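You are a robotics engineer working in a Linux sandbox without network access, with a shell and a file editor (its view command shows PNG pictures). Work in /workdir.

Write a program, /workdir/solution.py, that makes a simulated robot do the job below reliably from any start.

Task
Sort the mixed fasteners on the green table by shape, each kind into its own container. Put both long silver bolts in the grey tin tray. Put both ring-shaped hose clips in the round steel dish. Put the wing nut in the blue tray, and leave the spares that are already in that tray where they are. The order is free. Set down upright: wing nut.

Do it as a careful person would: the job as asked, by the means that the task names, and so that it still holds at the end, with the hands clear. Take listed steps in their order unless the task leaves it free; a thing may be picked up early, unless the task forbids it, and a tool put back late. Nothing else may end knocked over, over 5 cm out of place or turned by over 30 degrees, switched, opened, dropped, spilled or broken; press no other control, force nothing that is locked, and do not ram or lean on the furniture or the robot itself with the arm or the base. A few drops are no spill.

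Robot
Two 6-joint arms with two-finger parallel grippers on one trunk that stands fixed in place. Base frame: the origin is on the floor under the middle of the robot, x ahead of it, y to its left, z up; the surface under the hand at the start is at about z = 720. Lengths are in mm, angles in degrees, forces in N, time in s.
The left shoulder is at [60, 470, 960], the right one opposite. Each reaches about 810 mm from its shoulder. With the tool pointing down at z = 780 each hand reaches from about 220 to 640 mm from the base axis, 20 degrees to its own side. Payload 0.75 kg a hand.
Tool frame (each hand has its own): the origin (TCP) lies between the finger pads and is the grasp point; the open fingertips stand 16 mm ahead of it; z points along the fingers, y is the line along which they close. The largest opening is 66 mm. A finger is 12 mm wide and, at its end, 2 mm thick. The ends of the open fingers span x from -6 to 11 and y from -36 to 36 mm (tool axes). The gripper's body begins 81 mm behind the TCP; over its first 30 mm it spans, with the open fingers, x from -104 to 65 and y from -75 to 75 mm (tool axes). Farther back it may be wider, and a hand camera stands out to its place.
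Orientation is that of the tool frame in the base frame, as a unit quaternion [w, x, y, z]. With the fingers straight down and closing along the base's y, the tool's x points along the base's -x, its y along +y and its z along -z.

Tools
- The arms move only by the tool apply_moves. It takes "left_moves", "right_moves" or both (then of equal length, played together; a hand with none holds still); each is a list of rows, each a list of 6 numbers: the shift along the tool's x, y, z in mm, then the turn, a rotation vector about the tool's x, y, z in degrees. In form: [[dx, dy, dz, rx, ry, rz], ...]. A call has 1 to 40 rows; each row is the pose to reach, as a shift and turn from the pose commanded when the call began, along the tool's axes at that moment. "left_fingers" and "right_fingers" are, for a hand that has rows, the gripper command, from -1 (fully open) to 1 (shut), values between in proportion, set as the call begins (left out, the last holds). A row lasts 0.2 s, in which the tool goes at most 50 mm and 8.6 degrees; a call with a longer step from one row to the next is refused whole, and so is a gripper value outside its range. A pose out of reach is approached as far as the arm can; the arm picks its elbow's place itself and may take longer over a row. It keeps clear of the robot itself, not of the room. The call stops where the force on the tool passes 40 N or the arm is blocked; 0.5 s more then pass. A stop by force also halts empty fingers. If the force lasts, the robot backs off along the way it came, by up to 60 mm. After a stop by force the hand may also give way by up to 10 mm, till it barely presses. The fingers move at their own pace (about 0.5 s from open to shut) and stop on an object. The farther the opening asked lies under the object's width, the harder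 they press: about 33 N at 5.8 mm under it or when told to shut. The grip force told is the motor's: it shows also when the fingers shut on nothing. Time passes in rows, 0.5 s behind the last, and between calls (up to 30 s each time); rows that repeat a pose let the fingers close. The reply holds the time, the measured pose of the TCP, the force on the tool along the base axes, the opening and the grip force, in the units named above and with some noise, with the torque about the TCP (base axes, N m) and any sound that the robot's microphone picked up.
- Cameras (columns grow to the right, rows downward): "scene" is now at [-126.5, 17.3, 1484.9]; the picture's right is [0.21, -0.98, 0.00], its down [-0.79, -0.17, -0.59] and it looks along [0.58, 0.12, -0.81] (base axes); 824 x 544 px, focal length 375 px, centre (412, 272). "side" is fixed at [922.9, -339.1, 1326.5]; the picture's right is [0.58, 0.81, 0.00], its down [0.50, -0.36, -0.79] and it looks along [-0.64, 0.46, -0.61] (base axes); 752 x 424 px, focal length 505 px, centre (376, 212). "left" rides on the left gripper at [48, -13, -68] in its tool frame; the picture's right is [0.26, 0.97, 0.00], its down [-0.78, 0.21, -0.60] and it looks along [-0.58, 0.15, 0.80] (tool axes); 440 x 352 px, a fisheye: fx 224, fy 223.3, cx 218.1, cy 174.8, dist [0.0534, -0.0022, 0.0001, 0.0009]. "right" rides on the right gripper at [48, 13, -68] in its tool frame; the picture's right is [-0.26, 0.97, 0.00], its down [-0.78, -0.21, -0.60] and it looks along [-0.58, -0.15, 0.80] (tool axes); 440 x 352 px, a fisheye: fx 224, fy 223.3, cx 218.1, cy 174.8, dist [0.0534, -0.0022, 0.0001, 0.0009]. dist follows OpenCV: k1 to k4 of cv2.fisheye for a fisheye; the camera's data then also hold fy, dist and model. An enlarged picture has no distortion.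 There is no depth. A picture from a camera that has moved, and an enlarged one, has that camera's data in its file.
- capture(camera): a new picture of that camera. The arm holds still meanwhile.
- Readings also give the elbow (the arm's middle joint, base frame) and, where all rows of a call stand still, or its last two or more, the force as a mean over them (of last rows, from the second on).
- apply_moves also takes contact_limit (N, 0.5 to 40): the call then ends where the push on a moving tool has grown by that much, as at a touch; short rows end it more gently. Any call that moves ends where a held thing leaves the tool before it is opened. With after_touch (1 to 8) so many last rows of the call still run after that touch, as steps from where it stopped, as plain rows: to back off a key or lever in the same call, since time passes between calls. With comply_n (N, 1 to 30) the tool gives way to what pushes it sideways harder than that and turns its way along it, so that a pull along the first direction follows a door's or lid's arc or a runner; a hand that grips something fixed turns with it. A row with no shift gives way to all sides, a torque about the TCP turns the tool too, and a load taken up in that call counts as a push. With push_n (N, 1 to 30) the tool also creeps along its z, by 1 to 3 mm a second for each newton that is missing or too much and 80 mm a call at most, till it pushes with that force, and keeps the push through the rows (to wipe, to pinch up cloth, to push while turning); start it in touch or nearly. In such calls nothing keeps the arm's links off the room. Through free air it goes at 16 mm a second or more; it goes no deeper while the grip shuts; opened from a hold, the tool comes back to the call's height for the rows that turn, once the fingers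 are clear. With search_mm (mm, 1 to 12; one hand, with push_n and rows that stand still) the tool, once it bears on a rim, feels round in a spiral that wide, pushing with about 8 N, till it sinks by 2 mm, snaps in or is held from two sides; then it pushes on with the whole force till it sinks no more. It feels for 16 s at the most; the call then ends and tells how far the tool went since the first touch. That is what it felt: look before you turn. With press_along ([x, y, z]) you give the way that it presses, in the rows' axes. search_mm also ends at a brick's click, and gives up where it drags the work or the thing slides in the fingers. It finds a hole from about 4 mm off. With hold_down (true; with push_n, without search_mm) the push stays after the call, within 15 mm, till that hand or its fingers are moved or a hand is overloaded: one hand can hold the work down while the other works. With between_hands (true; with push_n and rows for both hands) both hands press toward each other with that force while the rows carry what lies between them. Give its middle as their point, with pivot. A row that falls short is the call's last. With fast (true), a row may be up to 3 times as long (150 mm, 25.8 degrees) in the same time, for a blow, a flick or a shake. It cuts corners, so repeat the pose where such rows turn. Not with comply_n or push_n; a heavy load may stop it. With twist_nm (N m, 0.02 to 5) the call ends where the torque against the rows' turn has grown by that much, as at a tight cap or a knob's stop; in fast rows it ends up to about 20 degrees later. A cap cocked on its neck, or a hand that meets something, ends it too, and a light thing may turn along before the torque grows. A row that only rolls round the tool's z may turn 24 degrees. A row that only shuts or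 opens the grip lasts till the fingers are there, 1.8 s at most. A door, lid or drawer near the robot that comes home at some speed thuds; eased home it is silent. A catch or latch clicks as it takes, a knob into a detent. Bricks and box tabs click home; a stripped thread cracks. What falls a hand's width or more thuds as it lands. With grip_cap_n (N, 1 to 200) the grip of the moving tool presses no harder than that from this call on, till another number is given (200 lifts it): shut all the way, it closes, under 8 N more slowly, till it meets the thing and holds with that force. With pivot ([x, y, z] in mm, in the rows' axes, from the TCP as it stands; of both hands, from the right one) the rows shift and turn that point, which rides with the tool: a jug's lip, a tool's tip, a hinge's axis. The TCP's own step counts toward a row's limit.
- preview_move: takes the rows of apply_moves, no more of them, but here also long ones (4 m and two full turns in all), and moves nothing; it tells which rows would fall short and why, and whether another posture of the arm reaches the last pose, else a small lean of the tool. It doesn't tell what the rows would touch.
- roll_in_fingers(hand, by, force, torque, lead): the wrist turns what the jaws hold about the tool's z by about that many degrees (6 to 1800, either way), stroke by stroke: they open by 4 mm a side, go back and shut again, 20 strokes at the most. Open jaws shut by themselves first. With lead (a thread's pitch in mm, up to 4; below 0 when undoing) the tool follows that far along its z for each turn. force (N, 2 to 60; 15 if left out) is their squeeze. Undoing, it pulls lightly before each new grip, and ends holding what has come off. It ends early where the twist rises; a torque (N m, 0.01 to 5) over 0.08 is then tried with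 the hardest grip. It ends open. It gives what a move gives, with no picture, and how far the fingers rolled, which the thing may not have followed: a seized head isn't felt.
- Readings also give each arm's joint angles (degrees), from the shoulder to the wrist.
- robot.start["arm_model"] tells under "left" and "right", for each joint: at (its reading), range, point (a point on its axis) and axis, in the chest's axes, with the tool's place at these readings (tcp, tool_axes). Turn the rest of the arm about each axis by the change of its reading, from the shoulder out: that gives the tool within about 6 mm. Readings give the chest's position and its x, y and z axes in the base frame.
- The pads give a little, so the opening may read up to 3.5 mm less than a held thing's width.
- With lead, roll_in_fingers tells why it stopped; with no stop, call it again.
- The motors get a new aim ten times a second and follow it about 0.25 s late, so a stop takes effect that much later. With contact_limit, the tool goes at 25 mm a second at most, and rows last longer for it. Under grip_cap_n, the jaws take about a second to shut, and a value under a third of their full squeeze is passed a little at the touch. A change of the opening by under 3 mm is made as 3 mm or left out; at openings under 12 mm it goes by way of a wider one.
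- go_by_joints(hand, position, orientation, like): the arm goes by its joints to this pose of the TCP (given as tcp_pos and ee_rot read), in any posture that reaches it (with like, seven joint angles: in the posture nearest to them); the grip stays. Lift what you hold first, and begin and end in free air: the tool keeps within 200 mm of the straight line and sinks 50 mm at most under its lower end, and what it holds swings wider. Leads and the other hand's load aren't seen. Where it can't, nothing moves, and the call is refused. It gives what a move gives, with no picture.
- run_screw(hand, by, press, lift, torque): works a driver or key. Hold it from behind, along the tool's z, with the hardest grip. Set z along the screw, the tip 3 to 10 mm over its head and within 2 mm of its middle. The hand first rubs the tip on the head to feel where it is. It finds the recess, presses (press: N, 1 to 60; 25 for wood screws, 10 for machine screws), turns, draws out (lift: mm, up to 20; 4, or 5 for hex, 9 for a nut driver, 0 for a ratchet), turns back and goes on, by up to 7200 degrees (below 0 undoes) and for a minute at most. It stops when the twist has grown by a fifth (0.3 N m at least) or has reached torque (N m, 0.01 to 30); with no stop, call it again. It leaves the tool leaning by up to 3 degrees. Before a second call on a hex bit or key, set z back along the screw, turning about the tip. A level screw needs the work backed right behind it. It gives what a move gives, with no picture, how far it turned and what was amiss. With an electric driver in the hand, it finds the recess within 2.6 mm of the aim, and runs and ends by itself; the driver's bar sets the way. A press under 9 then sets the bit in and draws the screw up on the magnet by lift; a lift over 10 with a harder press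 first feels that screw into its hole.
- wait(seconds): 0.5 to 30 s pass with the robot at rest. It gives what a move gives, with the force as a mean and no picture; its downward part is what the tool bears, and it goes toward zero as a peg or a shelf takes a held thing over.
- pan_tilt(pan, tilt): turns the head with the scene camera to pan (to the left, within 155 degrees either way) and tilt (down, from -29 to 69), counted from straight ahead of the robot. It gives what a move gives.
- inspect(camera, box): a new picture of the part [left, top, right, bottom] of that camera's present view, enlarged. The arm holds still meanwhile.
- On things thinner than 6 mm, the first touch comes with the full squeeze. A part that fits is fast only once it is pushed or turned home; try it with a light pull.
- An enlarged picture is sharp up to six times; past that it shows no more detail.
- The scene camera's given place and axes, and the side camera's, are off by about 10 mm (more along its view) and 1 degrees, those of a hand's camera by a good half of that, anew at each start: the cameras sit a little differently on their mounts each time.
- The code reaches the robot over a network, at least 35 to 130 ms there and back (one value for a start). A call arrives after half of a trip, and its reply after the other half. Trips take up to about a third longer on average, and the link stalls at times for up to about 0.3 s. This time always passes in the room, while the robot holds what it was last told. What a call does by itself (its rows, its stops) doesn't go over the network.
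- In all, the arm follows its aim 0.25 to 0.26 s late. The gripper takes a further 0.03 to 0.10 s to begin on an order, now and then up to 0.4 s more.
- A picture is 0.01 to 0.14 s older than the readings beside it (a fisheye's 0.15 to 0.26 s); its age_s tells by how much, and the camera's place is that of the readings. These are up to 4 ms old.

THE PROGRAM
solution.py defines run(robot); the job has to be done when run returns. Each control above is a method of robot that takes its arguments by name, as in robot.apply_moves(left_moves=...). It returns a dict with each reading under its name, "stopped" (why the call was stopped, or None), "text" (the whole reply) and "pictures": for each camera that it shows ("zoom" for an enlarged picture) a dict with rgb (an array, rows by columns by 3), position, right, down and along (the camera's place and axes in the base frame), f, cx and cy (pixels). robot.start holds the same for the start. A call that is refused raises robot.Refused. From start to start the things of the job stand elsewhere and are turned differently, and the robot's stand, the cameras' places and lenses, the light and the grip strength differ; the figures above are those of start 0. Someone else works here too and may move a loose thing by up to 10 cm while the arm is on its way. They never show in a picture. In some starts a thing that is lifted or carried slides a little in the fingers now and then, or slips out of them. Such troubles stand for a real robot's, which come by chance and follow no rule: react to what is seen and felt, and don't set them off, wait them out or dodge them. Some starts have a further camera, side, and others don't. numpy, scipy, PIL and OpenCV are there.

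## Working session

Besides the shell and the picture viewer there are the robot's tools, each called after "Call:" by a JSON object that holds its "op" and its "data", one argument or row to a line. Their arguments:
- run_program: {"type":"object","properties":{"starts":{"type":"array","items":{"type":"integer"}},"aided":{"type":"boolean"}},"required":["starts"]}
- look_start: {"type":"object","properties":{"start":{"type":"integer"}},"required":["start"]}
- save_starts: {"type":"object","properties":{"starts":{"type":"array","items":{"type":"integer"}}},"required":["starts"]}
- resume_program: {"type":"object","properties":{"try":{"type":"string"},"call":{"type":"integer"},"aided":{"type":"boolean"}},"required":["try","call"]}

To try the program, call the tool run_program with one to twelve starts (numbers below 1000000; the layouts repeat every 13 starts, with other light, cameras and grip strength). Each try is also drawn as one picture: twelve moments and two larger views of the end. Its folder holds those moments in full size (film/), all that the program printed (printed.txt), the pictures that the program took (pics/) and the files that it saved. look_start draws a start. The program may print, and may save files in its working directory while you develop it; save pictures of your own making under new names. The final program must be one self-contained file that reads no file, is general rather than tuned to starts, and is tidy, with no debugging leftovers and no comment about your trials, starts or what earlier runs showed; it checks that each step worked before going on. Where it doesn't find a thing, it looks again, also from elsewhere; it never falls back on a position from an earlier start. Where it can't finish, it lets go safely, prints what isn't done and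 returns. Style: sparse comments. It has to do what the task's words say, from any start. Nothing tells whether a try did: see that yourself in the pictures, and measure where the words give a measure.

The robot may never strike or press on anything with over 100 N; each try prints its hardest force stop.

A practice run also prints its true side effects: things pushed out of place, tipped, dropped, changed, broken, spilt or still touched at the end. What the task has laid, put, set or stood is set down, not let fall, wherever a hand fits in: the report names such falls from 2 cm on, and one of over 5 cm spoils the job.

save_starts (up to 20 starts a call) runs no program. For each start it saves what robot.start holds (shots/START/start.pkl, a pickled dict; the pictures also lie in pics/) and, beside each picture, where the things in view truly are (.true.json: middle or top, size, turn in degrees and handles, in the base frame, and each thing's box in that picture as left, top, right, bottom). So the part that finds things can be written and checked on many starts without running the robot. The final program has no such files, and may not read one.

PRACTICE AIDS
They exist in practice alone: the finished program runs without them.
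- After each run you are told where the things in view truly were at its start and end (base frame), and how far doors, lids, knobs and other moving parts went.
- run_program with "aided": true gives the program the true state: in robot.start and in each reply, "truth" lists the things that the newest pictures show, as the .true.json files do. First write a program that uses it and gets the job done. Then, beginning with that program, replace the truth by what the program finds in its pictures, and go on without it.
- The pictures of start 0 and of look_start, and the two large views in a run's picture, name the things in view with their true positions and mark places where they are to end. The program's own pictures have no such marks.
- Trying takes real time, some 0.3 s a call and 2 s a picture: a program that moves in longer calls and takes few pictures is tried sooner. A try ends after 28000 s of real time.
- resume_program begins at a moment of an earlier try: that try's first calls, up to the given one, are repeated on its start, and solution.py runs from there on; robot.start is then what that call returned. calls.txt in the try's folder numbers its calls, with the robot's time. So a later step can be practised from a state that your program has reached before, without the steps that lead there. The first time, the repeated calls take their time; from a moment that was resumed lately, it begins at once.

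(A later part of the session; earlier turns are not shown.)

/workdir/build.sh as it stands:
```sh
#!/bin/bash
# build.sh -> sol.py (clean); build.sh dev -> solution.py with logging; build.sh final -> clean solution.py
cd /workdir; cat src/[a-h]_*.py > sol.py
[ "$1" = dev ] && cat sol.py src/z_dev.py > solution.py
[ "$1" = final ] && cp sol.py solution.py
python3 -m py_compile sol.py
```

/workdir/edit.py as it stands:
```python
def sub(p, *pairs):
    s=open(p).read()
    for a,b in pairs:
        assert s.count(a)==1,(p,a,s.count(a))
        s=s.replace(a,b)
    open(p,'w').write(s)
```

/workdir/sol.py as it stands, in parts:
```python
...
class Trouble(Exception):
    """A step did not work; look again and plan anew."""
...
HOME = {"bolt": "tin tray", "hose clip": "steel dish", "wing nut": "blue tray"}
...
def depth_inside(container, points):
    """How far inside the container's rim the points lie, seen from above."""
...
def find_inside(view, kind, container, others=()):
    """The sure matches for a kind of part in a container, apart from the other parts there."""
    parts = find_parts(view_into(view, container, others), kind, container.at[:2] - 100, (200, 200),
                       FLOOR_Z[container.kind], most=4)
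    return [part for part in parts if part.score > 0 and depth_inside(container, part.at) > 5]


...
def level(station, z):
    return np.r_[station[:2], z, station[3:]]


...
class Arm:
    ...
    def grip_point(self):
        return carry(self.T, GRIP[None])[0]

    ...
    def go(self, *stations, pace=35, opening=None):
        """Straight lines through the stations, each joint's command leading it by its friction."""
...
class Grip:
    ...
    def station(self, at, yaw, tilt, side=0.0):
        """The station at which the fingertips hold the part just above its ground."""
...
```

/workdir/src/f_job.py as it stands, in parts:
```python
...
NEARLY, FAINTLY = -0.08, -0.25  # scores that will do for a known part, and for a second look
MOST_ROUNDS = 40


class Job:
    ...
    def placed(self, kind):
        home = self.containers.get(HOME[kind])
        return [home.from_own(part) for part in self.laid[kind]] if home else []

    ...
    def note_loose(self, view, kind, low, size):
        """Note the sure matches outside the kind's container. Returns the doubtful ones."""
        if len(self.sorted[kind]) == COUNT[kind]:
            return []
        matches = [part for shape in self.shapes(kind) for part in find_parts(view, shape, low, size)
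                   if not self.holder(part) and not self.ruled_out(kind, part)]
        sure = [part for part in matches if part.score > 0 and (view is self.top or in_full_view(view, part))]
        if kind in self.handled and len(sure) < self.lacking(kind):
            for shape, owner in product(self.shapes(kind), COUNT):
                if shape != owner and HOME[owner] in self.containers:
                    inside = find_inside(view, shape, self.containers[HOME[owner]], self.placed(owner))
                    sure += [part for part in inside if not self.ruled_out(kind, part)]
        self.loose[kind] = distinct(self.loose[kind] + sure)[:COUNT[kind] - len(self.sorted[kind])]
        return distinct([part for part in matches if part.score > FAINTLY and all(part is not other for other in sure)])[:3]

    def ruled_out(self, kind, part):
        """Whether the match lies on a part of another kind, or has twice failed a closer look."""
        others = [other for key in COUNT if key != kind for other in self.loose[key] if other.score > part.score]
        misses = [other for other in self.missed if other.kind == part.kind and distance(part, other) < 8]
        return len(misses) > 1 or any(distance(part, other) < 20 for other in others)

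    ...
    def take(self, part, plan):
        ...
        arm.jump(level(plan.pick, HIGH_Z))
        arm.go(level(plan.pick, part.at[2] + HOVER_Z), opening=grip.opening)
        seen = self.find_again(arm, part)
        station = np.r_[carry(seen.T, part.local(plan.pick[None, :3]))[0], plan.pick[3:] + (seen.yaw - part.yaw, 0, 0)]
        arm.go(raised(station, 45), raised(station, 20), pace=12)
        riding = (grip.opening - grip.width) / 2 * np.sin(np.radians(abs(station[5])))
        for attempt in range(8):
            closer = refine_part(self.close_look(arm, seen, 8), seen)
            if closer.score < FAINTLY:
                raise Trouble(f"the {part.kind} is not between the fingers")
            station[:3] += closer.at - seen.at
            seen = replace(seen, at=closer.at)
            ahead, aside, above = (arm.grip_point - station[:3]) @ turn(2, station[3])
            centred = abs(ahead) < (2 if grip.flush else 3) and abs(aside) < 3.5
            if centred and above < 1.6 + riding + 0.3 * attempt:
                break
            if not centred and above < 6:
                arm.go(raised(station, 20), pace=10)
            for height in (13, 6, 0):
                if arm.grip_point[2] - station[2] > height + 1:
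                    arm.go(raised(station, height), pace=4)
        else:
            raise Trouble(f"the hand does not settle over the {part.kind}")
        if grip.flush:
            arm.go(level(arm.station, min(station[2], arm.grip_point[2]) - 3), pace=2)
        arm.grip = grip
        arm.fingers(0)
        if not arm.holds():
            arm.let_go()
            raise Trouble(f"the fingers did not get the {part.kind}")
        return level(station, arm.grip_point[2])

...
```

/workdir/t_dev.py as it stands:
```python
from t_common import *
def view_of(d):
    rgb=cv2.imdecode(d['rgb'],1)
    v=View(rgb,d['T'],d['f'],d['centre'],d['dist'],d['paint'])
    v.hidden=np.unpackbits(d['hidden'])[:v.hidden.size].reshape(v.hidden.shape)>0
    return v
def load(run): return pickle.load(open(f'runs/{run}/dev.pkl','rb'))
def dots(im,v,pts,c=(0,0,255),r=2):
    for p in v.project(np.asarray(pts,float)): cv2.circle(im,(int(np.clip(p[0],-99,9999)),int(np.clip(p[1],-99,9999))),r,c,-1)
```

Call:
{"op": "run_program", "data": {
  "starts": [42,47,46,48,49,50],
  "aided": true
}}

```text
start 42: the program ran to its end; ended at 2164 s after 1410 calls; force stops 0; side effects: stock wing nut is still touched; stock wing nut was dropped, not set down; wing nut was let fall 57 cm into its place; picture: runs/023_start42/film.png
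truly, at the start (base frame, mm): bolt middle [268.0, -183.0, 729.0], turned -136.0 degrees; tin scrap tray middle [429.0, -291.0, 731.0], turned 92.0 degrees; bolt middle [397.0, -50.0, 729.0], turned -20.0 degrees; hose clip middle [300.0, 161.0, 726.0], turned 141.0 degrees; steel parts dish middle [435.0, 169.0, 741.0], turned 167.0 degrees; hose clip middle [280.0, 1.0, 726.0], turned 13.0 degrees; wing nut middle [234.0, -110.0, 730.0], turned -5.0 degrees; blue spares tray middle [601.0, -17.0, 731.0], turned 11.0 degrees; clear glass fuse middle [515.0, -290.0, 723.0], turned 110.0 degrees; blown glass fuse middle [545.0, -250.0, 723.0], turned 55.0 degrees; spark plug middle [532.0, -168.0, 728.0], turned 160.0 degrees; insulating tape middle [595.0, -265.0, 729.0], turned 90.0 degrees; solder reel middle [600.0, -330.0, 733.0], turned 120.0 degrees; copper wire reel middle [603.0, -147.0, 744.0], turned 100.0 degrees; pliers middle [532.0, -418.0, 728.0], turned 102.0 degrees; flux pot lid middle [635.0, -205.0, 723.0], turned 90.0 degrees
truly, at the end (base frame, mm): bolt middle [268.0, -183.0, 729.0], turned -136.0 degrees; tin scrap tray middle [429.0, -291.0, 731.0], turned 92.0 degrees; bolt middle [397.0, -50.0, 729.0], turned -20.0 degrees; hose clip middle [300.0, 161.0, 726.0], turned 141.0 degrees; steel parts dish middle [435.0, 169.0, 741.0], turned 167.0 degrees; hose clip middle [280.0, 1.0, 726.0], turned 13.0 degrees; wing nut middle [84.0, -84.0, 150.0], turned 13.0 degrees; blue spares tray middle [601.0, -17.0, 731.0], turned 11.0 degrees; pliers middle [532.0, -418.0, 728.0], turned 102.0 degrees; multimeter dial middle [568.0, 385.0, 751.0], turned to -0.0 degrees (shut -48.0, open 48.0); pink multimeter middle [565.0, 385.0, 738.0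], turned 90.0 degrees; clear glass fuse middle [515.0, -290.0, 723.0], turned 110.0 degrees; top left parts cabinet drawer middle [524.0, 761.0, 968.0], slid to 0.0 (shut 0.0, open 125.0); red test probe middle [575.0, 490.0, 725.0], turned 180.0 degrees; blown glass fuse middle [545.0, -250.0, 723.0], turned 55.0 degrees; solder reel middle [600.0, -330.0, 733.0], turned 120.0 degrees
truly, parts that move: multimeter dial turns from -48 (shut) to 48 (open) degrees: -0 at the start, -0 to -0 on the way, -0 at the end; top left parts cabinet drawer slides from 0 (shut) to 125 (open) mm: 0 at the start, 0 to 0 on the way, 0 at the end; second left parts cabinet drawer slides from 0 (shut) to 125 (open) mm: 0 at the start, 0 to 0 on the way, 0 at the end
the fallen nut is not where it was
the fallen nut is not where it was
the fallen nut is not where it was
the fallen nut is not where it was
the fallen nut is not where it was
the fallen nut is not where it was
the fallen nut has been moved
the fallen nut is not where it was
the fallen nut has been moved
the fallen nut is not where it was
Not done: nut

start 47: the program ran to its end; ended at 2355 s after 1642 calls; force stops 0; side effects: stock wing nut tipped; stock wing nut on the floor; stock wing nut was dropped, not set down; picture: runs/023_start47/film.png
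truly, at the start (base frame, mm): bolt middle [319.0, -143.0, 729.0], turned 82.0 degrees; tin scrap tray middle [429.0, -202.0, 731.0], turned -177.0 degrees; bolt middle [420.0, -15.0, 729.0], turned -180.0 degrees; hose clip middle [338.0, 75.0, 726.0], turned -149.0 degrees; steel parts dish middle [398.0, 229.0, 741.0], turned -108.0 degrees; hose clip middle [423.0, 41.0, 726.0], turned 91.0 degrees; wing nut middle [246.0, 25.0, 730.0], turned -30.0 degrees; blue spares tray middle [597.0, 52.0, 731.0], turned 94.0 degrees; spark plug middle [532.0, -117.0, 728.0], turned 160.0 degrees; clear glass fuse middle [515.0, -240.0, 723.0], turned 110.0 degrees; blown glass fuse middle [545.0, -200.0, 723.0], turned 55.0 degrees; copper wire reel middle [603.0, -97.0, 744.0], turned 100.0 degrees; blue spare coil middle [573.0, -5.0, 733.0], turned 102.0 degrees; insulating tape middle [595.0, -215.0, 729.0], turned 90.0 degrees; yellow spare coil middle [569.0, 48.0, 733.0], turned 88.0 degrees; flux pot lid middle [635.0, -155.0, 723.0], turned 90.0 degrees
truly, at the end (base frame, mm): bolt middle [319.0, -143.0, 729.0], turned 82.0 degrees; tin scrap tray middle [429.0, -202.0, 731.0], turned -177.0 degrees; bolt middle [420.0, -15.0, 729.0], turned -180.0 degrees; hose clip middle [338.0, 75.0, 726.0], turned -149.0 degrees; steel parts dish middle [398.0, 229.0, 741.0], turned -108.0 degrees; hose clip middle [423.0, 41.0, 726.0], turned 91.0 degrees; wing nut middle [180.0, 116.0, 5.0], turned -2.0 degrees; blue spares tray middle [597.0, 52.0, 731.0], turned 94.0 degrees; multimeter dial middle [568.0, 435.0, 751.0], turned to -0.0 degrees (shut -48.0, open 48.0); pliers middle [532.0, -367.0, 728.0], turned 102.0 degrees; pink multimeter middle [565.0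, 435.0, 738.0], turned 90.0 degrees; black test probe middle [575.0, 335.0, 725.0], turned -180.0 degrees; clear glass fuse middle [515.0, -240.0, 723.0], turned 110.0 degrees; red test probe middle [575.0, 540.0, 725.0], turned -180.0 degrees; solder reel middle [600.0, -280.0, 733.0], turned 120.0 degrees; blown glass fuse middle [545.0, -200.0, 723.0], turned 55.0 degrees
truly, parts that move: multimeter dial turns from -48 (shut) to 48 (open) degrees: -0 at the start, -0 to -0 on the way, -0 at the end
the fallen nut is not where it was
the fallen nut has been moved
the fallen nut is not where it was
the fallen nut is not where it was
the fallen nut has been moved
the fallen nut has been moved
the fallen nut has been moved
the fallen nut is not where it was
the fallen nut is not where it was
the fallen nut is not where it was
the fallen nut is not where it was
Not done: nut

start 46: the program ran to its end; ended at 268 s after 230 calls; force stops 0; side effects: none; picture: runs/023_start46/film.png
truly, at the start (base frame, mm): bolt middle [255.0, -123.0, 729.0], turned -86.0 degrees; tin scrap tray middle [399.0, -158.0, 731.0], turned -55.0 degrees; bolt middle [292.0, -42.0, 729.0], turned -107.0 degrees; hose clip middle [271.0, 66.0, 726.0], turned -10.0 degrees; steel parts dish middle [368.0, 367.0, 741.0], turned -140.0 degrees; hose clip middle [390.0, 116.0, 726.0], turned -179.0 degrees; wing nut middle [396.0, 174.0, 730.0], turned 125.0 degrees; blue spares tray middle [635.0, 113.0, 731.0], turned -122.0 degrees; black test probe middle [575.0, 385.0, 725.0], turned -180.0 degrees; multimeter dial middle [568.0, 485.0, 751.0], turned to -0.0 degrees (shut -48.0, open 48.0); spare fibre washer middle [615.0, 137.0, 722.0], turned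 -130.0 degrees; pink multimeter middle [565.0, 485.0, 738.0], turned 90.0 degrees; spare fibre washer middle [580.0, 85.0, 722.0], turned -92.0 degrees; spark plug middle [532.0, -68.0, 728.0], turned 160.0 degrees; clear glass fuse middle [515.0, -190.0, 723.0], turned 110.0 degrees; blown glass fuse middle [545.0, -150.0, 723.0], turned 55.0 degrees
truly, at the end (base frame, mm): bolt middle [255.0, -123.0, 729.0], turned -86.0 degrees; tin scrap tray middle [399.0, -158.0, 731.0], turned -55.0 degrees; bolt middle [292.0, -42.0, 729.0], turned -107.0 degrees; hose clip middle [271.0, 66.0, 726.0], turned -10.0 degrees; steel parts dish middle [368.0, 367.0, 741.0], turned -140.0 degrees; hose clip middle [390.0, 116.0, 726.0], turned -179.0 degrees; wing nut middle [609.0, 81.0, 732.0], turned -30.0 degrees; blue spares tray middle [635.0, 113.0, 731.0], turned -122.0 degrees; multimeter dial middle [568.0, 485.0, 751.0], turned to -0.0 degrees (shut -48.0, open 48.0); pink multimeter middle [565.0, 485.0, 738.0], turned 90.0 degrees; pliers middle [532.0, -318.0, 728.0], turned 102.0 degrees; black test probe middle [575.0, 385.0, 725.0], turned -180.0 degrees; clear glass fuse middle [515.0, -190.0, 723.0], turned 110.0 degrees; red test probe middle [575.0, 590.0, 725.0], turned 180.0 degrees
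truly, parts that move: multimeter dial turns from -48 (shut) to 48 (open) degrees: -0 at the start, -0 to -0 on the way, -0 at the end
the fingers did not get the fallen nut
All parts are in their containers.

start 48: the program ran to its end; ended at 497 s after 328 calls; force stops 0; side effects: stock wing nut tipped; stock wing nut on the floor; stock wing nut was dropped, not set down; picture: runs/023_start48/film.png
truly, at the start (base frame, mm): bolt middle [330.0, -25.0, 729.0], turned -177.0 degrees; tin scrap tray middle [388.0, -162.0, 731.0], turned -75.0 degrees; bolt middle [506.0, -51.0, 729.0], turned 95.0 degrees; hose clip middle [373.0, 123.0, 726.0], turned 0.0 degrees; steel parts dish middle [428.0, 287.0, 741.0], turned -1.0 degrees; hose clip middle [483.0, 127.0, 726.0], turned 130.0 degrees; wing nut middle [266.0, 157.0, 730.0], turned -11.0 degrees; blue spares tray middle [650.0, 173.0, 731.0], turned -77.0 degrees; spark plug middle [582.0, -68.0, 728.0], turned 160.0 degrees; clear glass fuse middle [565.0, -190.0, 723.0], turned 110.0 degrees; blown glass fuse middle [595.0, -150.0, 723.0], turned 55.0 degrees; copper wire reel middle [653.0, -47.0, 744.0], turned 100.0 degrees; spare fibre washer middle [602.0, 224.0, 722.0], turned -90.0 degrees; insulating tape middle [645.0, -165.0, 729.0], turned 90.0 degrees; spare fibre washer middle [647.0, 158.0, 722.0], turned 27.0 degrees; blue spare coil middle [665.0, 233.0, 733.0], turned -70.0 degrees
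truly, at the end (base frame, mm): bolt middle [330.0, -25.0, 729.0], turned -177.0 degrees; tin scrap tray middle [388.0, -162.0, 731.0], turned -75.0 degrees; bolt middle [506.0, -51.0, 729.0], turned 95.0 degrees; hose clip middle [373.0, 123.0, 726.0], turned 0.0 degrees; steel parts dish middle [428.0, 287.0, 741.0], turned -1.0 degrees; hose clip middle [483.0, 127.0, 726.0], turned 130.0 degrees; wing nut middle [388.0, 600.0, 5.0], turned -180.0 degrees; blue spares tray middle [650.0, 173.0, 731.0], turned -77.0 degrees; pliers middle [582.0, -318.0, 728.0], turned 102.0 degrees; multimeter dial middle [618.0, 485.0, 751.0], turned to -0.0 degrees (shut -48.0, open 48.0); pink multimeter middle [615.0, 485.0, 738.0], turned 90.0 degrees; black test probe middle [625.0, 385.0, 725.0], turned -180.0 degrees; clear glass fuse middle [565.0, -190.0, 723.0], turned 110.0 degrees
truly, parts that move: multimeter dial turns from -48 (shut) to 48 (open) degrees: -0 at the start, -0 to -0 on the way, -0 at the end
Not done: nut

start 49: the program ran to its end; ended at 493 s after 364 calls; force stops 0; side effects: none; picture: runs/023_start49/film.png
truly, at the start (base frame, mm): bolt middle [229.0, -95.0, 729.0], turned 70.0 degrees; tin scrap tray middle [355.0, -216.0, 731.0], turned -125.0 degrees; bolt middle [433.0, -75.0, 729.0], turned -77.0 degrees; hose clip middle [383.0, 167.0, 726.0], turned -105.0 degrees; steel parts dish middle [378.0, 296.0, 741.0], turned 77.0 degrees; hose clip middle [290.0, 39.0, 726.0], turned -173.0 degrees; wing nut middle [259.0, 123.0, 730.0], turned -13.0 degrees; blue spares tray middle [628.0, 78.0, 731.0], turned -139.0 degrees; spare fibre washer middle [406.0, 26.0, 720.0], turned 20.0 degrees; spare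 fibre washer middle [614.0, 107.0, 722.0], turned -146.0 degrees; black test probe middle [575.0, 335.0, 725.0], turned -180.0 degrees; spark plug middle [532.0, -118.0, 728.0], turned 160.0 degrees; yellow spare coil middle [648.0, 58.0, 733.0], turned -145.0 degrees; clear glass fuse middle [515.0, -240.0, 723.0], turned 110.0 degrees; multimeter dial middle [568.0, 435.0, 751.0], turned to -0.0 degrees (shut -48.0, open 48.0); blown glass fuse middle [545.0, -200.0, 723.0], turned 55.0 degrees
truly, at the end (base frame, mm): bolt middle [229.0, -95.0, 729.0], turned 70.0 degrees; tin scrap tray middle [355.0, -216.0, 731.0], turned -125.0 degrees; bolt middle [433.0, -75.0, 729.0], turned -77.0 degrees; hose clip middle [383.0, 167.0, 726.0], turned -105.0 degrees; steel parts dish middle [378.0, 296.0, 741.0], turned 77.0 degrees; hose clip middle [290.0, 39.0, 726.0], turned -173.0 degrees; wing nut middle [596.0, 58.0, 732.0], turned 143.0 degrees; blue spares tray middle [628.0, 78.0, 731.0], turned -139.0 degrees; pliers middle [532.0, -368.0, 728.0], turned 102.0 degrees; multimeter dial middle [568.0, 435.0, 751.0], turned to -0.0 degrees (shut -48.0, open 48.0); pink multimeter middle [565.0, 435.0, 738.0], turned 90.0 degrees; clear glass fuse middle [515.0, -240.0, 723.0], turned 110.0 degrees; black test probe middle [575.0, 335.0, 725.0], turned -180.0 degrees; red test probe middle [575.0, 540.0, 725.0], turned 180.0 degrees; solder reel middle [600.0, -280.0, 733.0], turned 120.0 degrees; blown glass fuse middle [545.0, -200.0, 723.0], turned 55.0 degrees
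truly, parts that move: multimeter dial turns from -48 (shut) to 48 (open) degrees: -0 at the start, -0 to -0 on the way, -0 at the end; top left parts cabinet drawer slides from 0 (shut) to 125 (open) mm: 0 at the start, 0 to 0 on the way, 0 at the end
the wing nut is not between the fingers
the fingers did not get the wing nut
All parts are in their containers.

start 50: the program ran to its end; ended at 198 s after 164 calls; force stops 0; side effects: none; picture: runs/023_start50/film.png
truly, at the start (base frame, mm): bolt middle [271.0, -87.0, 729.0], turned -179.0 degrees; tin scrap tray middle [433.0, -146.0, 731.0], turned 40.0 degrees; bolt middle [454.0, 44.0, 729.0], turned 15.0 degrees; hose clip middle [293.0, 91.0, 726.0], turned 153.0 degrees; steel parts dish middle [448.0, 303.0, 741.0], turned -171.0 degrees; hose clip middle [428.0, 100.0, 726.0], turned 96.0 degrees; wing nut middle [395.0, 191.0, 730.0], turned -29.0 degrees; blue spares tray middle [662.0, 150.0, 731.0], turned 176.0 degrees; spark plug middle [582.0, -68.0, 728.0], turned 160.0 degrees; clear glass fuse middle [565.0, -190.0, 723.0], turned 110.0 degrees; blown glass fuse middle [595.0, -150.0, 723.0], turned 55.0 degrees; copper wire reel middle [653.0, -47.0, 744.0], turned 100.0 degrees; insulating tape middle [645.0, -165.0, 729.0], turned 90.0 degrees; solder reel middle [650.0, -230.0, 733.0], turned 120.0 degrees; flux pot lid middle [685.0, -105.0, 723.0], turned 90.0 degrees; pliers middle [582.0, -318.0, 728.0], turned 102.0 degrees
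truly, at the end (base frame, mm): bolt middle [271.0, -87.0, 729.0], turned -179.0 degrees; tin scrap tray middle [433.0, -146.0, 731.0], turned 40.0 degrees; bolt middle [454.0, 44.0, 729.0], turned 15.0 degrees; hose clip middle [293.0, 91.0, 726.0], turned 153.0 degrees; steel parts dish middle [448.0, 303.0, 741.0], turned -171.0 degrees; hose clip middle [428.0, 100.0, 726.0], turned 96.0 degrees; wing nut middle [631.0, 158.0, 732.0], turned 150.0 degrees; blue spares tray middle [663.0, 150.0, 731.0], turned 176.0 degrees; multimeter dial middle [618.0, 485.0, 751.0], turned to -0.0 degrees (shut -48.0, open 48.0); pliers middle [582.0, -318.0, 728.0], turned 102.0 degrees; pink multimeter middle [615.0, 485.0, 738.0], turned 90.0 degrees; black test probe middle [625.0, 385.0, 725.0], turned -180.0 degrees
truly, parts that move: multimeter dial turns from -48 (shut) to 48 (open) degrees: -0 at the start, -0 to -0 on the way, -0 at the end
the fallen nut is not where it was
All parts are in their containers.
```

```bash
cd /workdir && for s in 42 47 48; do echo == $s; grep -E 'spot|truth|plan|>>|fingers (0|2)' runs/023_start$s/dev.txt | cut -c1-150 | head -24; done
```

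```text
== 42
   truth [([234.0, -110.0, 730.0], -5.0, 0)]
 plan wing nut right 81 [ 254. -105.   10.  175.   34.   12.] [594. -26.  11.  40.  34.   0.] wing nut [36. 36.]
   fingers 0 ->11.7 [ 258.6 -105.2   11.5]
spot [ 255.7 -105.4   42.    85.3    0.    60. ] -175.5005905729287
   fingers 21.4 ->21.4 [ 255.8 -106.3   42.9]
   truth [([84.0, -84.0, 150.0], 14.0, 0)]
 plan fallen nut left 117 [432. 113.  21.  41.   0.   0.] [309. 142.   7. -70.   0.   0.] fallen nut [54. 30.]
   truth [([84.0, -84.0, 150.0], 14.0, 0)]
 plan fallen nut left 117 [432. 113.  21.  41.   0.   0.] [309. 142.   7. -70.   0.   0.] fallen nut [54. 30.]
>> the fallen nut is not where it was; looking again
   truth [([84.0, -84.0, 150.0], 14.0, 0)]
 plan fallen nut right 85 [ 298. -163.    8.   33.    0.    0.] [ 319. -194.    8.   60.    0.    0.] fallen nut [30. 30.]
>> the fallen nut is not where it was; looking again
   truth [([84.0, -84.0, 150.0], 14.0, 0)]
 plan fallen nut right 93 [ 298. -163.   10.   32.  -20.    0.] [ 319. -194.   10.   60.  -20.    0.] fallen nut [30. 30.]
>> the fallen nut is not where it was; looking again
   truth [([84.0, -84.0, 150.0], 13.0, 0)]
 plan fallen nut left 121 [ 430.  113.   21. -141.    0.    0.] [ 309.  238.    7. -120.    0.    0.] fallen nut [54. 30.]
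>> the fallen nut is not where it was; looking again
   truth [([84.0, -84.0, 150.0], 13.0, 0)]
 plan fallen nut left 100 [473. 131.  23. 117. -36.   0.] [470.  40.  14.  10.  55.   0.] wing nut [54. 52.]
>> the fallen nut is not where it was; looking again
   truth [([84.0, -84.0, 150.0], 13.0, 0)]
 plan fallen nut left 105 [469. 134.  23.  25.   0. -12.] [334. 252.   8. -20.   0.   0.] fallen nut [54. 30.]
== 47
   truth [([246.0, 25.0, 730.0], -30.0, 0)]
 plan wing nut left 37 [232.  33.   8. -29. -20.   0.] [ 554.  112.   10. -170.  -20.    0.] wing nut [36. 36.]
   fingers 0 ->11.8 [233.   33.4   7.4]
spot [232.5  33.6  42.  -59.    0.  -60. ] -170.11873289085662
   fingers 21.8 ->21.7 [233.4  33.5  41.8]
   truth [([180.0, 116.0, 5.0], -2.0, 114)]
   truth [([180.0, 116.0, 5.0], -2.0, 114)]
 plan fallen nut left 47 [362. 174.  23. -19. -36.   0.] [370. -80.  14. -90.  55.   0.] wing nut [54. 52.]
>> the fallen nut is not where it was; looking again
   truth [([180.0, 116.0, 5.0], -2.0, 114)]
 plan fallen nut left 125 [428. 254.  24. -79.   0.  22.] [279.  34.   8. -60.   0.   0.] fallen nut [54. 30.]
>> the fallen nut has been moved; looking again
   truth [([180.0, 116.0, 5.0], -2.0, 114)]
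 plan fallen nut left 65 [361. 175.  23. -20. -36.   0.] [ 390. -100.   14.  -30.   55.    0.] wing nut [64. 52.]
>> the fallen nut is not where it was; looking again
   truth [([180.0, 116.0, 5.0], -2.0, 114)]
 plan fallen nut left 140 [340. 171.  24. -47.  10.  12.] [279.  34.   9. -60.  10.   0.] fallen nut [54. 30.]
>> the fallen nut is not where it was; looking again
   truth [([180.0, 116.0, 5.0], -2.0, 114)]
 plan fallen nut left 136 [427. 257.  25. -72. -10.  22.] [279.  34.   9. -60. -10.   0.] fallen nut [54. 30.]
>> the fallen nut has been moved; looking again
   truth [([180.0, 116.0, 5.0], -2.0, 114)]
 plan fallen nut left 131 [429. 250.  24. -69.  10.  12.] [279.  34.   9. -60.  10.   0.] fallen nut [54. 30.]
>> the fallen nut has been moved; looking again
== 48
   truth [([266.0, 157.0, 730.0], -11.0, 0)]
 plan wing nut left 49 [260. 156.   8. -13. -20.   0.] [ 625.  214.   10. -150.  -20.    0.] wing nut [54. 36.]
   fingers 0 ->11.6 [260.1 157.8   8. ]
spot [ 260.   157.1   42.  -101.7    0.   -60. ] -171.24859072572247
   fingers 21.6 ->21.8 [261.5 156.7  39.3]
   truth [([388.0, 600.0, 5.0], -180.0, 114)]
   truth [([388.0, 600.0, 5.0], -180.0, 114)]
   truth [([388.0, 600.0, 5.0], -180.0, 114)]
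>> Not done: nut
```

```bash
cd /workdir && for s in 46 49 50; do echo == $s; grep -E 'spot|truth|plan|>>|fingers (0|2|5)|touch|  !' runs/023_start$s/dev.txt | cut -c1-170 | tail -32; done
```

```text
== 46
   truth [([396.0, 174.0, 730.0], 125.0, 0)]
 plan wing nut left 36 [403. 185.  10. -55.  24. -12.] [615. 116.  11. -30.  24.   0.] wing nut [36. 36.]
   fingers 0 ->11.9 [403.6 187.7  11.1]
spot [400.8 188.   42.  -24.7   0.   60. ] -168.80469563147335
   fingers 21.9 ->21.8 [401.2 186.7  40.2]
   truth [([404.0, 220.0, 725.0], 141.0, 114)]
   truth [([404.0, 220.0, 725.0], 141.0, 114)]
 plan fallen nut left 67 [413. 233.   9.  52. -36.   0.] [470.  40.  14.  10.  55.   0.] wing nut [52. 52.]
   fingers 0 ->0.0 [412.5 233.3   8.4]
   fingers 50 ->49.2 [415.5 231.9   8.8]
>> the fingers did not get the fallen nut; looking again
   truth [([418.0, 252.0, 725.0], -130.0, 114)]
 plan fallen nut left 80 [422. 266.   7. -41.   0.   0.] [432. 241.   7.  30.   0.   0.] fallen nut [30. 30.]
   fingers 0 ->36.6 [423.4 267.1   5.9]
   touch 0.2 dz0.7 from 6.7 4.1 2.9 0.5 0.3 0.2 0.3 0.7 0.7 xy [ 2.3 -2.1]
   fingers 50 ->49.8 [434.7 239.2   6.8]
   truth [([431.0, 229.0, 725.0], -61.0, 114)]
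 plan fallen nut left 46 [ 435.  239.    9. -151.  -40.    0.] [ 430.    0.   14. -110.   55.    0.] wing nut [52. 52.]
   fingers 0 ->36.6 [435.3 238.7   8.2]
   touch -1.7 dz-1.2 from 6.3 4.8 3.0 0.6 -1.5 -1.6 -1.7 -1.7 -1.7 -1.7 -1.6 -1.5 -1.6 -1.6 -1.5 -1.2 xy [ 2.5 -1.8]
   fingers 50 ->49.5 [432.8  -2.   14. ]
   truth [([424.0, -15.0, 730.0], -19.0, 0)]
 plan wing nut left 21 [431.  -3.   9. -19.  29.   0.] [617.  97.  11. -30.  29.   0.] wing nut [36. 36.]
   fingers 0 ->11.9 [430.   -2.    9.3]
   touch -2.3 dz-0.6 from 6.4 3.9 2.1 0.1 -2.1 -2.2 -2.3 -2.2 -2.1 -2.1 -0.6 xy [-0.7 -1. ]
   fingers 21.9 ->21.8 [617.7  95.4  11.4]
   truth [([609.0, 81.0, 732.0], -30.0, 0)]
>> All parts are in their containers.
== 49
   truth [([259.0, 123.0, 730.0], -13.0, 0)]
 plan wing nut left 55 [ 265.  124.   10. -171.   29.  -12.] [592.  60.  11. -50.  29.   0.] wing nut [36. 36.]
   fingers 0 ->11.6 [268.2 122.7  11.4]
spot [268.4 122.6  42.  -81.5   0.  -60. ] -173.50915153639446
   fingers 21.6 ->21.6 [266.9 124.5  40. ]
   truth [([228.0, 129.0, 726.0], 142.0, 90)]
   truth [([228.0, 129.0, 726.0], 142.0, 90)]
 plan fallen nut left 92 [239. 135.  10. -41. -20.   0.] [292. 152.  10. -10. -20.   0.] fallen nut [30. 30.]
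   fingers 0 ->9.8 [243.  134.2   9.6]
   touch -0.8 dz1.4 from 6.6 4.7 1.9 0.1 -0.7 -0.8 -0.8 -0.9 -0.8 -1.2 -1.1 -1.0 -0.8 -0.8 1.4 xy [ 0.8 -1.4]
   fingers 21 ->20.7 [295.  149.8  11. ]
   truth [([282.0, 143.0, 726.0], -169.0, 90)]
 plan fallen nut left 40 [292. 141.   9. -78. -40.   0.] [490. -40.  14. -90.  55.   0.] wing nut [64. 52.]
   fingers 0 ->36.5 [289.4 140.4   8.6]
   touch -2.0 dz-1.4 from 5.4 3.5 1.0 -0.0 -1.9 -2.0 -1.5 -1.4 xy [ 3.  -1.2]
   fingers 50 ->50.5 [494.1 -40.5  13.4]
   truth [([489.0, -42.0, 730.0], -180.0, 0)]
 plan wing nut left 35 [492. -45.   9. -24.  34.   0.] [598.  58.  11. -40.  34.   0.] wing nut [36. 36.]
>> the wing nut is not between the fingers; looking again
   truth [([489.0, -42.0, 730.0], -180.0, 0)]
 plan wing nut left 40 [492. -45.  11.   0.  29. -22.] [592.  60.  11. -40.  29.   0.] wing nut [36. 36.]
   fingers 0 ->0.0 [495.5 -47.   16. ]
   fingers 21 ->21.0 [495.3 -47.1  16.1]
>> the fingers did not get the wing nut; looking again
   truth [([490.0, -54.0, 730.0], -176.0, 0)]
 plan wing nut left 44 [493. -57.  10. -21.  34. -12.] [598.  58.  11. -40.  34.   0.] wing nut [36. 36.]
   fingers 0 ->11.4 [493.7 -58.2  12.2]
   touch 1.7 dz2.4 from 6.3 3.8 4.1 2.2 1.7 2.4 xy [ 3.5 -1. ]
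   fingers 21.5 ->21.5 [601.   57.3  13.4]
   truth [([596.0, 58.0, 732.0], 143.0, 0)]
>> All parts are in their containers.
== 50
   truth [([395.0, 191.0, 730.0], -29.0, 0)]
 plan wing nut left 24 [405. 195.  10. -30.  18.  12.] [628. 169.  10. -30.  18.   0.] wing nut [54. 36.]
   fingers 0 ->11.9 [405.3 193.5  10.9]
spot [403.7 195.6  42.  -30.1   0.   60. ] -172.5579213140041
   fingers 21.6 ->21.8 [404.5 196.1  39.8]
   truth [([397.0, 192.0, 726.0], -49.0, 90)]
   truth [([397.0, 192.0, 726.0], -49.0, 90)]
 plan fallen nut left 52 [ 406.  194.    9. -138.  -36.    0.] [450. -20.  14.  -0.  55.   0.] wing nut [52. 52.]
   fingers 0 ->36.3 [406.4 191.6   8.3]
   touch -1.3 dz-0.2 from 5.8 4.6 2.3 0.6 -1.2 -1.3 -1.2 -1.1 -1.1 -0.2 xy [ 1.6 -0.6]
   fingers 50 ->50.2 [452.4 -21.9  14.7]
   truth [([445.0, -27.0, 730.0], 92.0, 0)]
 plan wing nut left 17 [455. -23.   9. -88.  24.   0.] [634. 168.  11. -30.  24.   0.] wing nut [36. 36.]
   fingers 0 ->11.6 [454.9 -20.6   9.2]
   touch -1.2 dz2.1 from 5.5 3.7 2.2 0.6 -1.3 -1.2 -1.1 2.1 xy [ 3.8 -2.7]
   fingers 21.6 ->21.4 [638.7 164.7  13.8]
   truth [([631.0, 158.0, 732.0], 150.0, 0)]
 plan fallen nut right 112 [ 396. -153.   11.   48.    0.   12.] [ 300. -192.    8.   50.    0.    0.] fallen nut [34. 30.]
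>> the fallen nut is not where it was; looking again
   truth [([631.0, 158.0, 732.0], 150.0, 0)]
>> All parts are in their containers.
```

```bash
cd /workdir && grep -A22 'plan wing nut left 35' runs/023_start49/dev.txt | cut -c1-170; cat t_looks.py
```

```text
 plan wing nut left 35 [492. -45.   9. -24.  34.   0.] [598.  58.  11. -40.  34.   0.] wing nut [36. 36.]
   look 178 z62 err [ 1.1 -2.1  4.6] dfix [-0.7 -1.8  5.  -0.1  0.6 -0.2] w31.0
   look 180 z29 err [ 0.8  1.3 -0.5] dfix [ 0.1 -0.8 -0.9  0.   0.1 -0.1] w31.0
   look 184 z9 err [ 0.1 -0.  -0.3] dfix NOREG w31.0
>> the wing nut is not between the fingers; looking again
survey 192 t240 [('bolt', ([437., -77.]), 0.18), ('bolt', ([233., -94.]), 0.17), ('hose', ([395., 165.]), 0.39), ('hose', ([296.,  35.]), 0.38), ('wing', ([492., -45.]), 
   truth [([489.0, -42.0, 730.0], -180.0, 0)]
 plan wing nut left 40 [492. -45.  11.   0.  29. -22.] [592.  60.  11. -40.  29.   0.] wing nut [36. 36.]
   look 195 z62 err [-1.3 -1.2 -0.6] dfix [-0.1  0.   0.3  0.1 -0.1  0.2] w31.0
   look 197 z31 err [ 0.2 -1.3  1.4] dfix [ 0.  -0.2 -0.1 -0.  -0.2 -0.1] w31.0
   look 201 z11 err [ 1.  -1.8  3.2] dfix [-0.3 -0.6 -0.2  0.1  0.1 -0.2] w31.0
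   fingers 0 ->0.0 [495.5 -47.   16. ]
   fingers 21 ->21.0 [495.3 -47.1  16.1]
>> the fingers did not get the wing nut; looking again
survey 211 t264 [('bolt', ([438., -77.]), 0.18), ('bolt', ([233., -94.]), 0.17), ('hose', ([395., 165.]), 0.39), ('hose', ([296.,  35.]), 0.38), ('wing', ([493., -57.]), 
   truth [([490.0, -54.0, 730.0], -176.0, 0)]
 plan wing nut left 44 [493. -57.  10. -21.  34. -12.] [598.  58.  11. -40.  34.   0.] wing nut [36. 36.]
   look 214 z62 err [0.3 0.1 1.9] dfix [ 0.1  1.4  0.2 -0.2  0.   0.2] w31.0
   look 216 z30 err [-0.6 -0.4 -1.6] dfix [ 0.  -0.4 -0.2 -0.1  0.  -0.1] w31.0
   look 220 z10 err [ 0.4 -1.6  1.5] dfix [-0.1 -0.  -0.3 -0.  -0.1 -0.1] w31.1
   fingers 0 ->11.4 [493.7 -58.2  12.2]
   look 224 z48 err [ 0.8  3.4 -3.3] dfix [ 5.1  1.7 -1.2 -0.   1.  -0.5] w11.5
   look 227 z28 err [ 0.2 -2.5 -1.8] dfix [-0.3 -1.1 -1.5  0.  -1.   0.5] w11.5
from t_dev import *
import re
# t_looks.py run:call ... : the hand pictures of those calls
ims=[]
for a in sys.argv[1:]:
    run,calls=a.split(':')
    nums=[int(l.split()[1]) for l in open(f'runs/{run}/dev.txt') if l.startswith('   look')]
    looks=[e for e in load(run) if e[0]=='look']
    for c in calls.split(','):
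        e=looks[nums.index(int(c))]; v=view_of(e[2]); im=bgr(v)
        if e[5] is not None: dots(im,v,e[5][None])
        ims.append(cv2.resize(im,None,fx=.8,fy=.8,interpolation=cv2.INTER_AREA))
mont(ims,'v/looks.png',4)
```

```bash
cd /workdir && python3 t_looks.py 023_start49:180,184,197,201,216,220,178,195
```

```text
(no output)
```

View /workdir/v/looks.png

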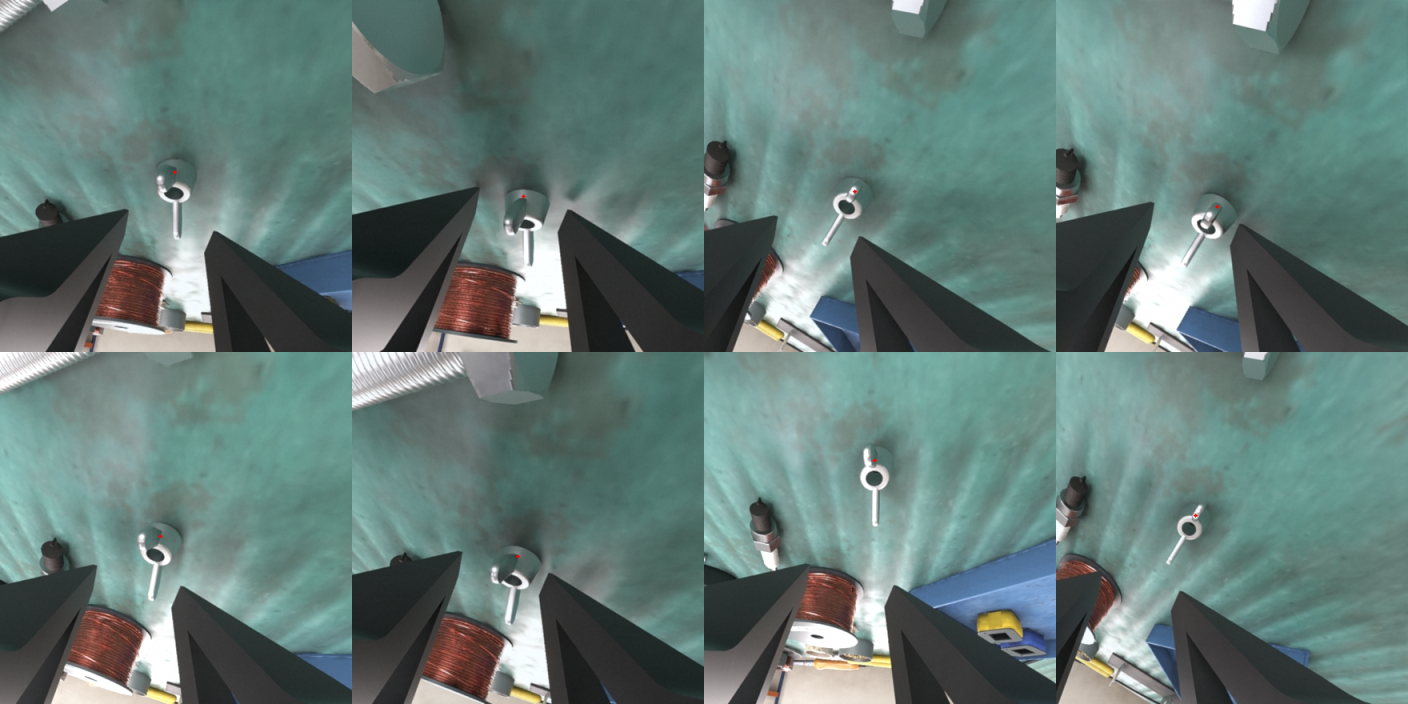

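```bash
cd /workdir && cat > /tmp/e.py <<'EOF'
import sys; sys.path.insert(0,'/workdir')
from edit import sub
sub('src/f_job.py',
('''            if closer.score < FAINTLY:
                raise Trouble(f"the {part.kind} is not between the fingers")
            station[:3] += closer.at - seen.at
            seen = replace(seen, at=closer.at)
''','''            if closer.score > FAINTLY:
                station[:3] += closer.at - seen.at
                seen = replace(seen, at=closer.at)
            elif attempt == 0:
                raise Trouble(f"the {part.kind} is not below the fingers")
'''),
('''            arm.go(level(arm.station, min(station[2], arm.grip_point[2]) - 3), pace=2)
''','''            arm.go(level(arm.station, min(station[2], arm.grip_point[2]) - 3), pace=2)
        elif riding and above > 2:
            arm.go(station, pace=1, opening=grip.width + 8)
'''),
('''                if shape != owner and HOME[owner] in self.containers:
                    inside = find_inside(view, shape, self.containers[HOME[owner]], self.placed(owner))
                    sure += [part for part in inside if not self.ruled_out(kind, part)]
''','''                box = self.containers.get(HOME[owner])
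                if box and shape != owner and (owner == kind or depth_inside(box, self.dropped.get(kind, FAR)) > -60):
                    inside = find_inside(view, shape, box, self.placed(owner))
                    sure += [part for part in inside if not self.ruled_out(kind, part)]
'''),
('MOST_ROUNDS = 40\n','FAR = np.zeros(3)\nMOST_ROUNDS = 40\n'))
EOF
python3 /tmp/e.py && ./build.sh dev
```

```text
(no output)
```

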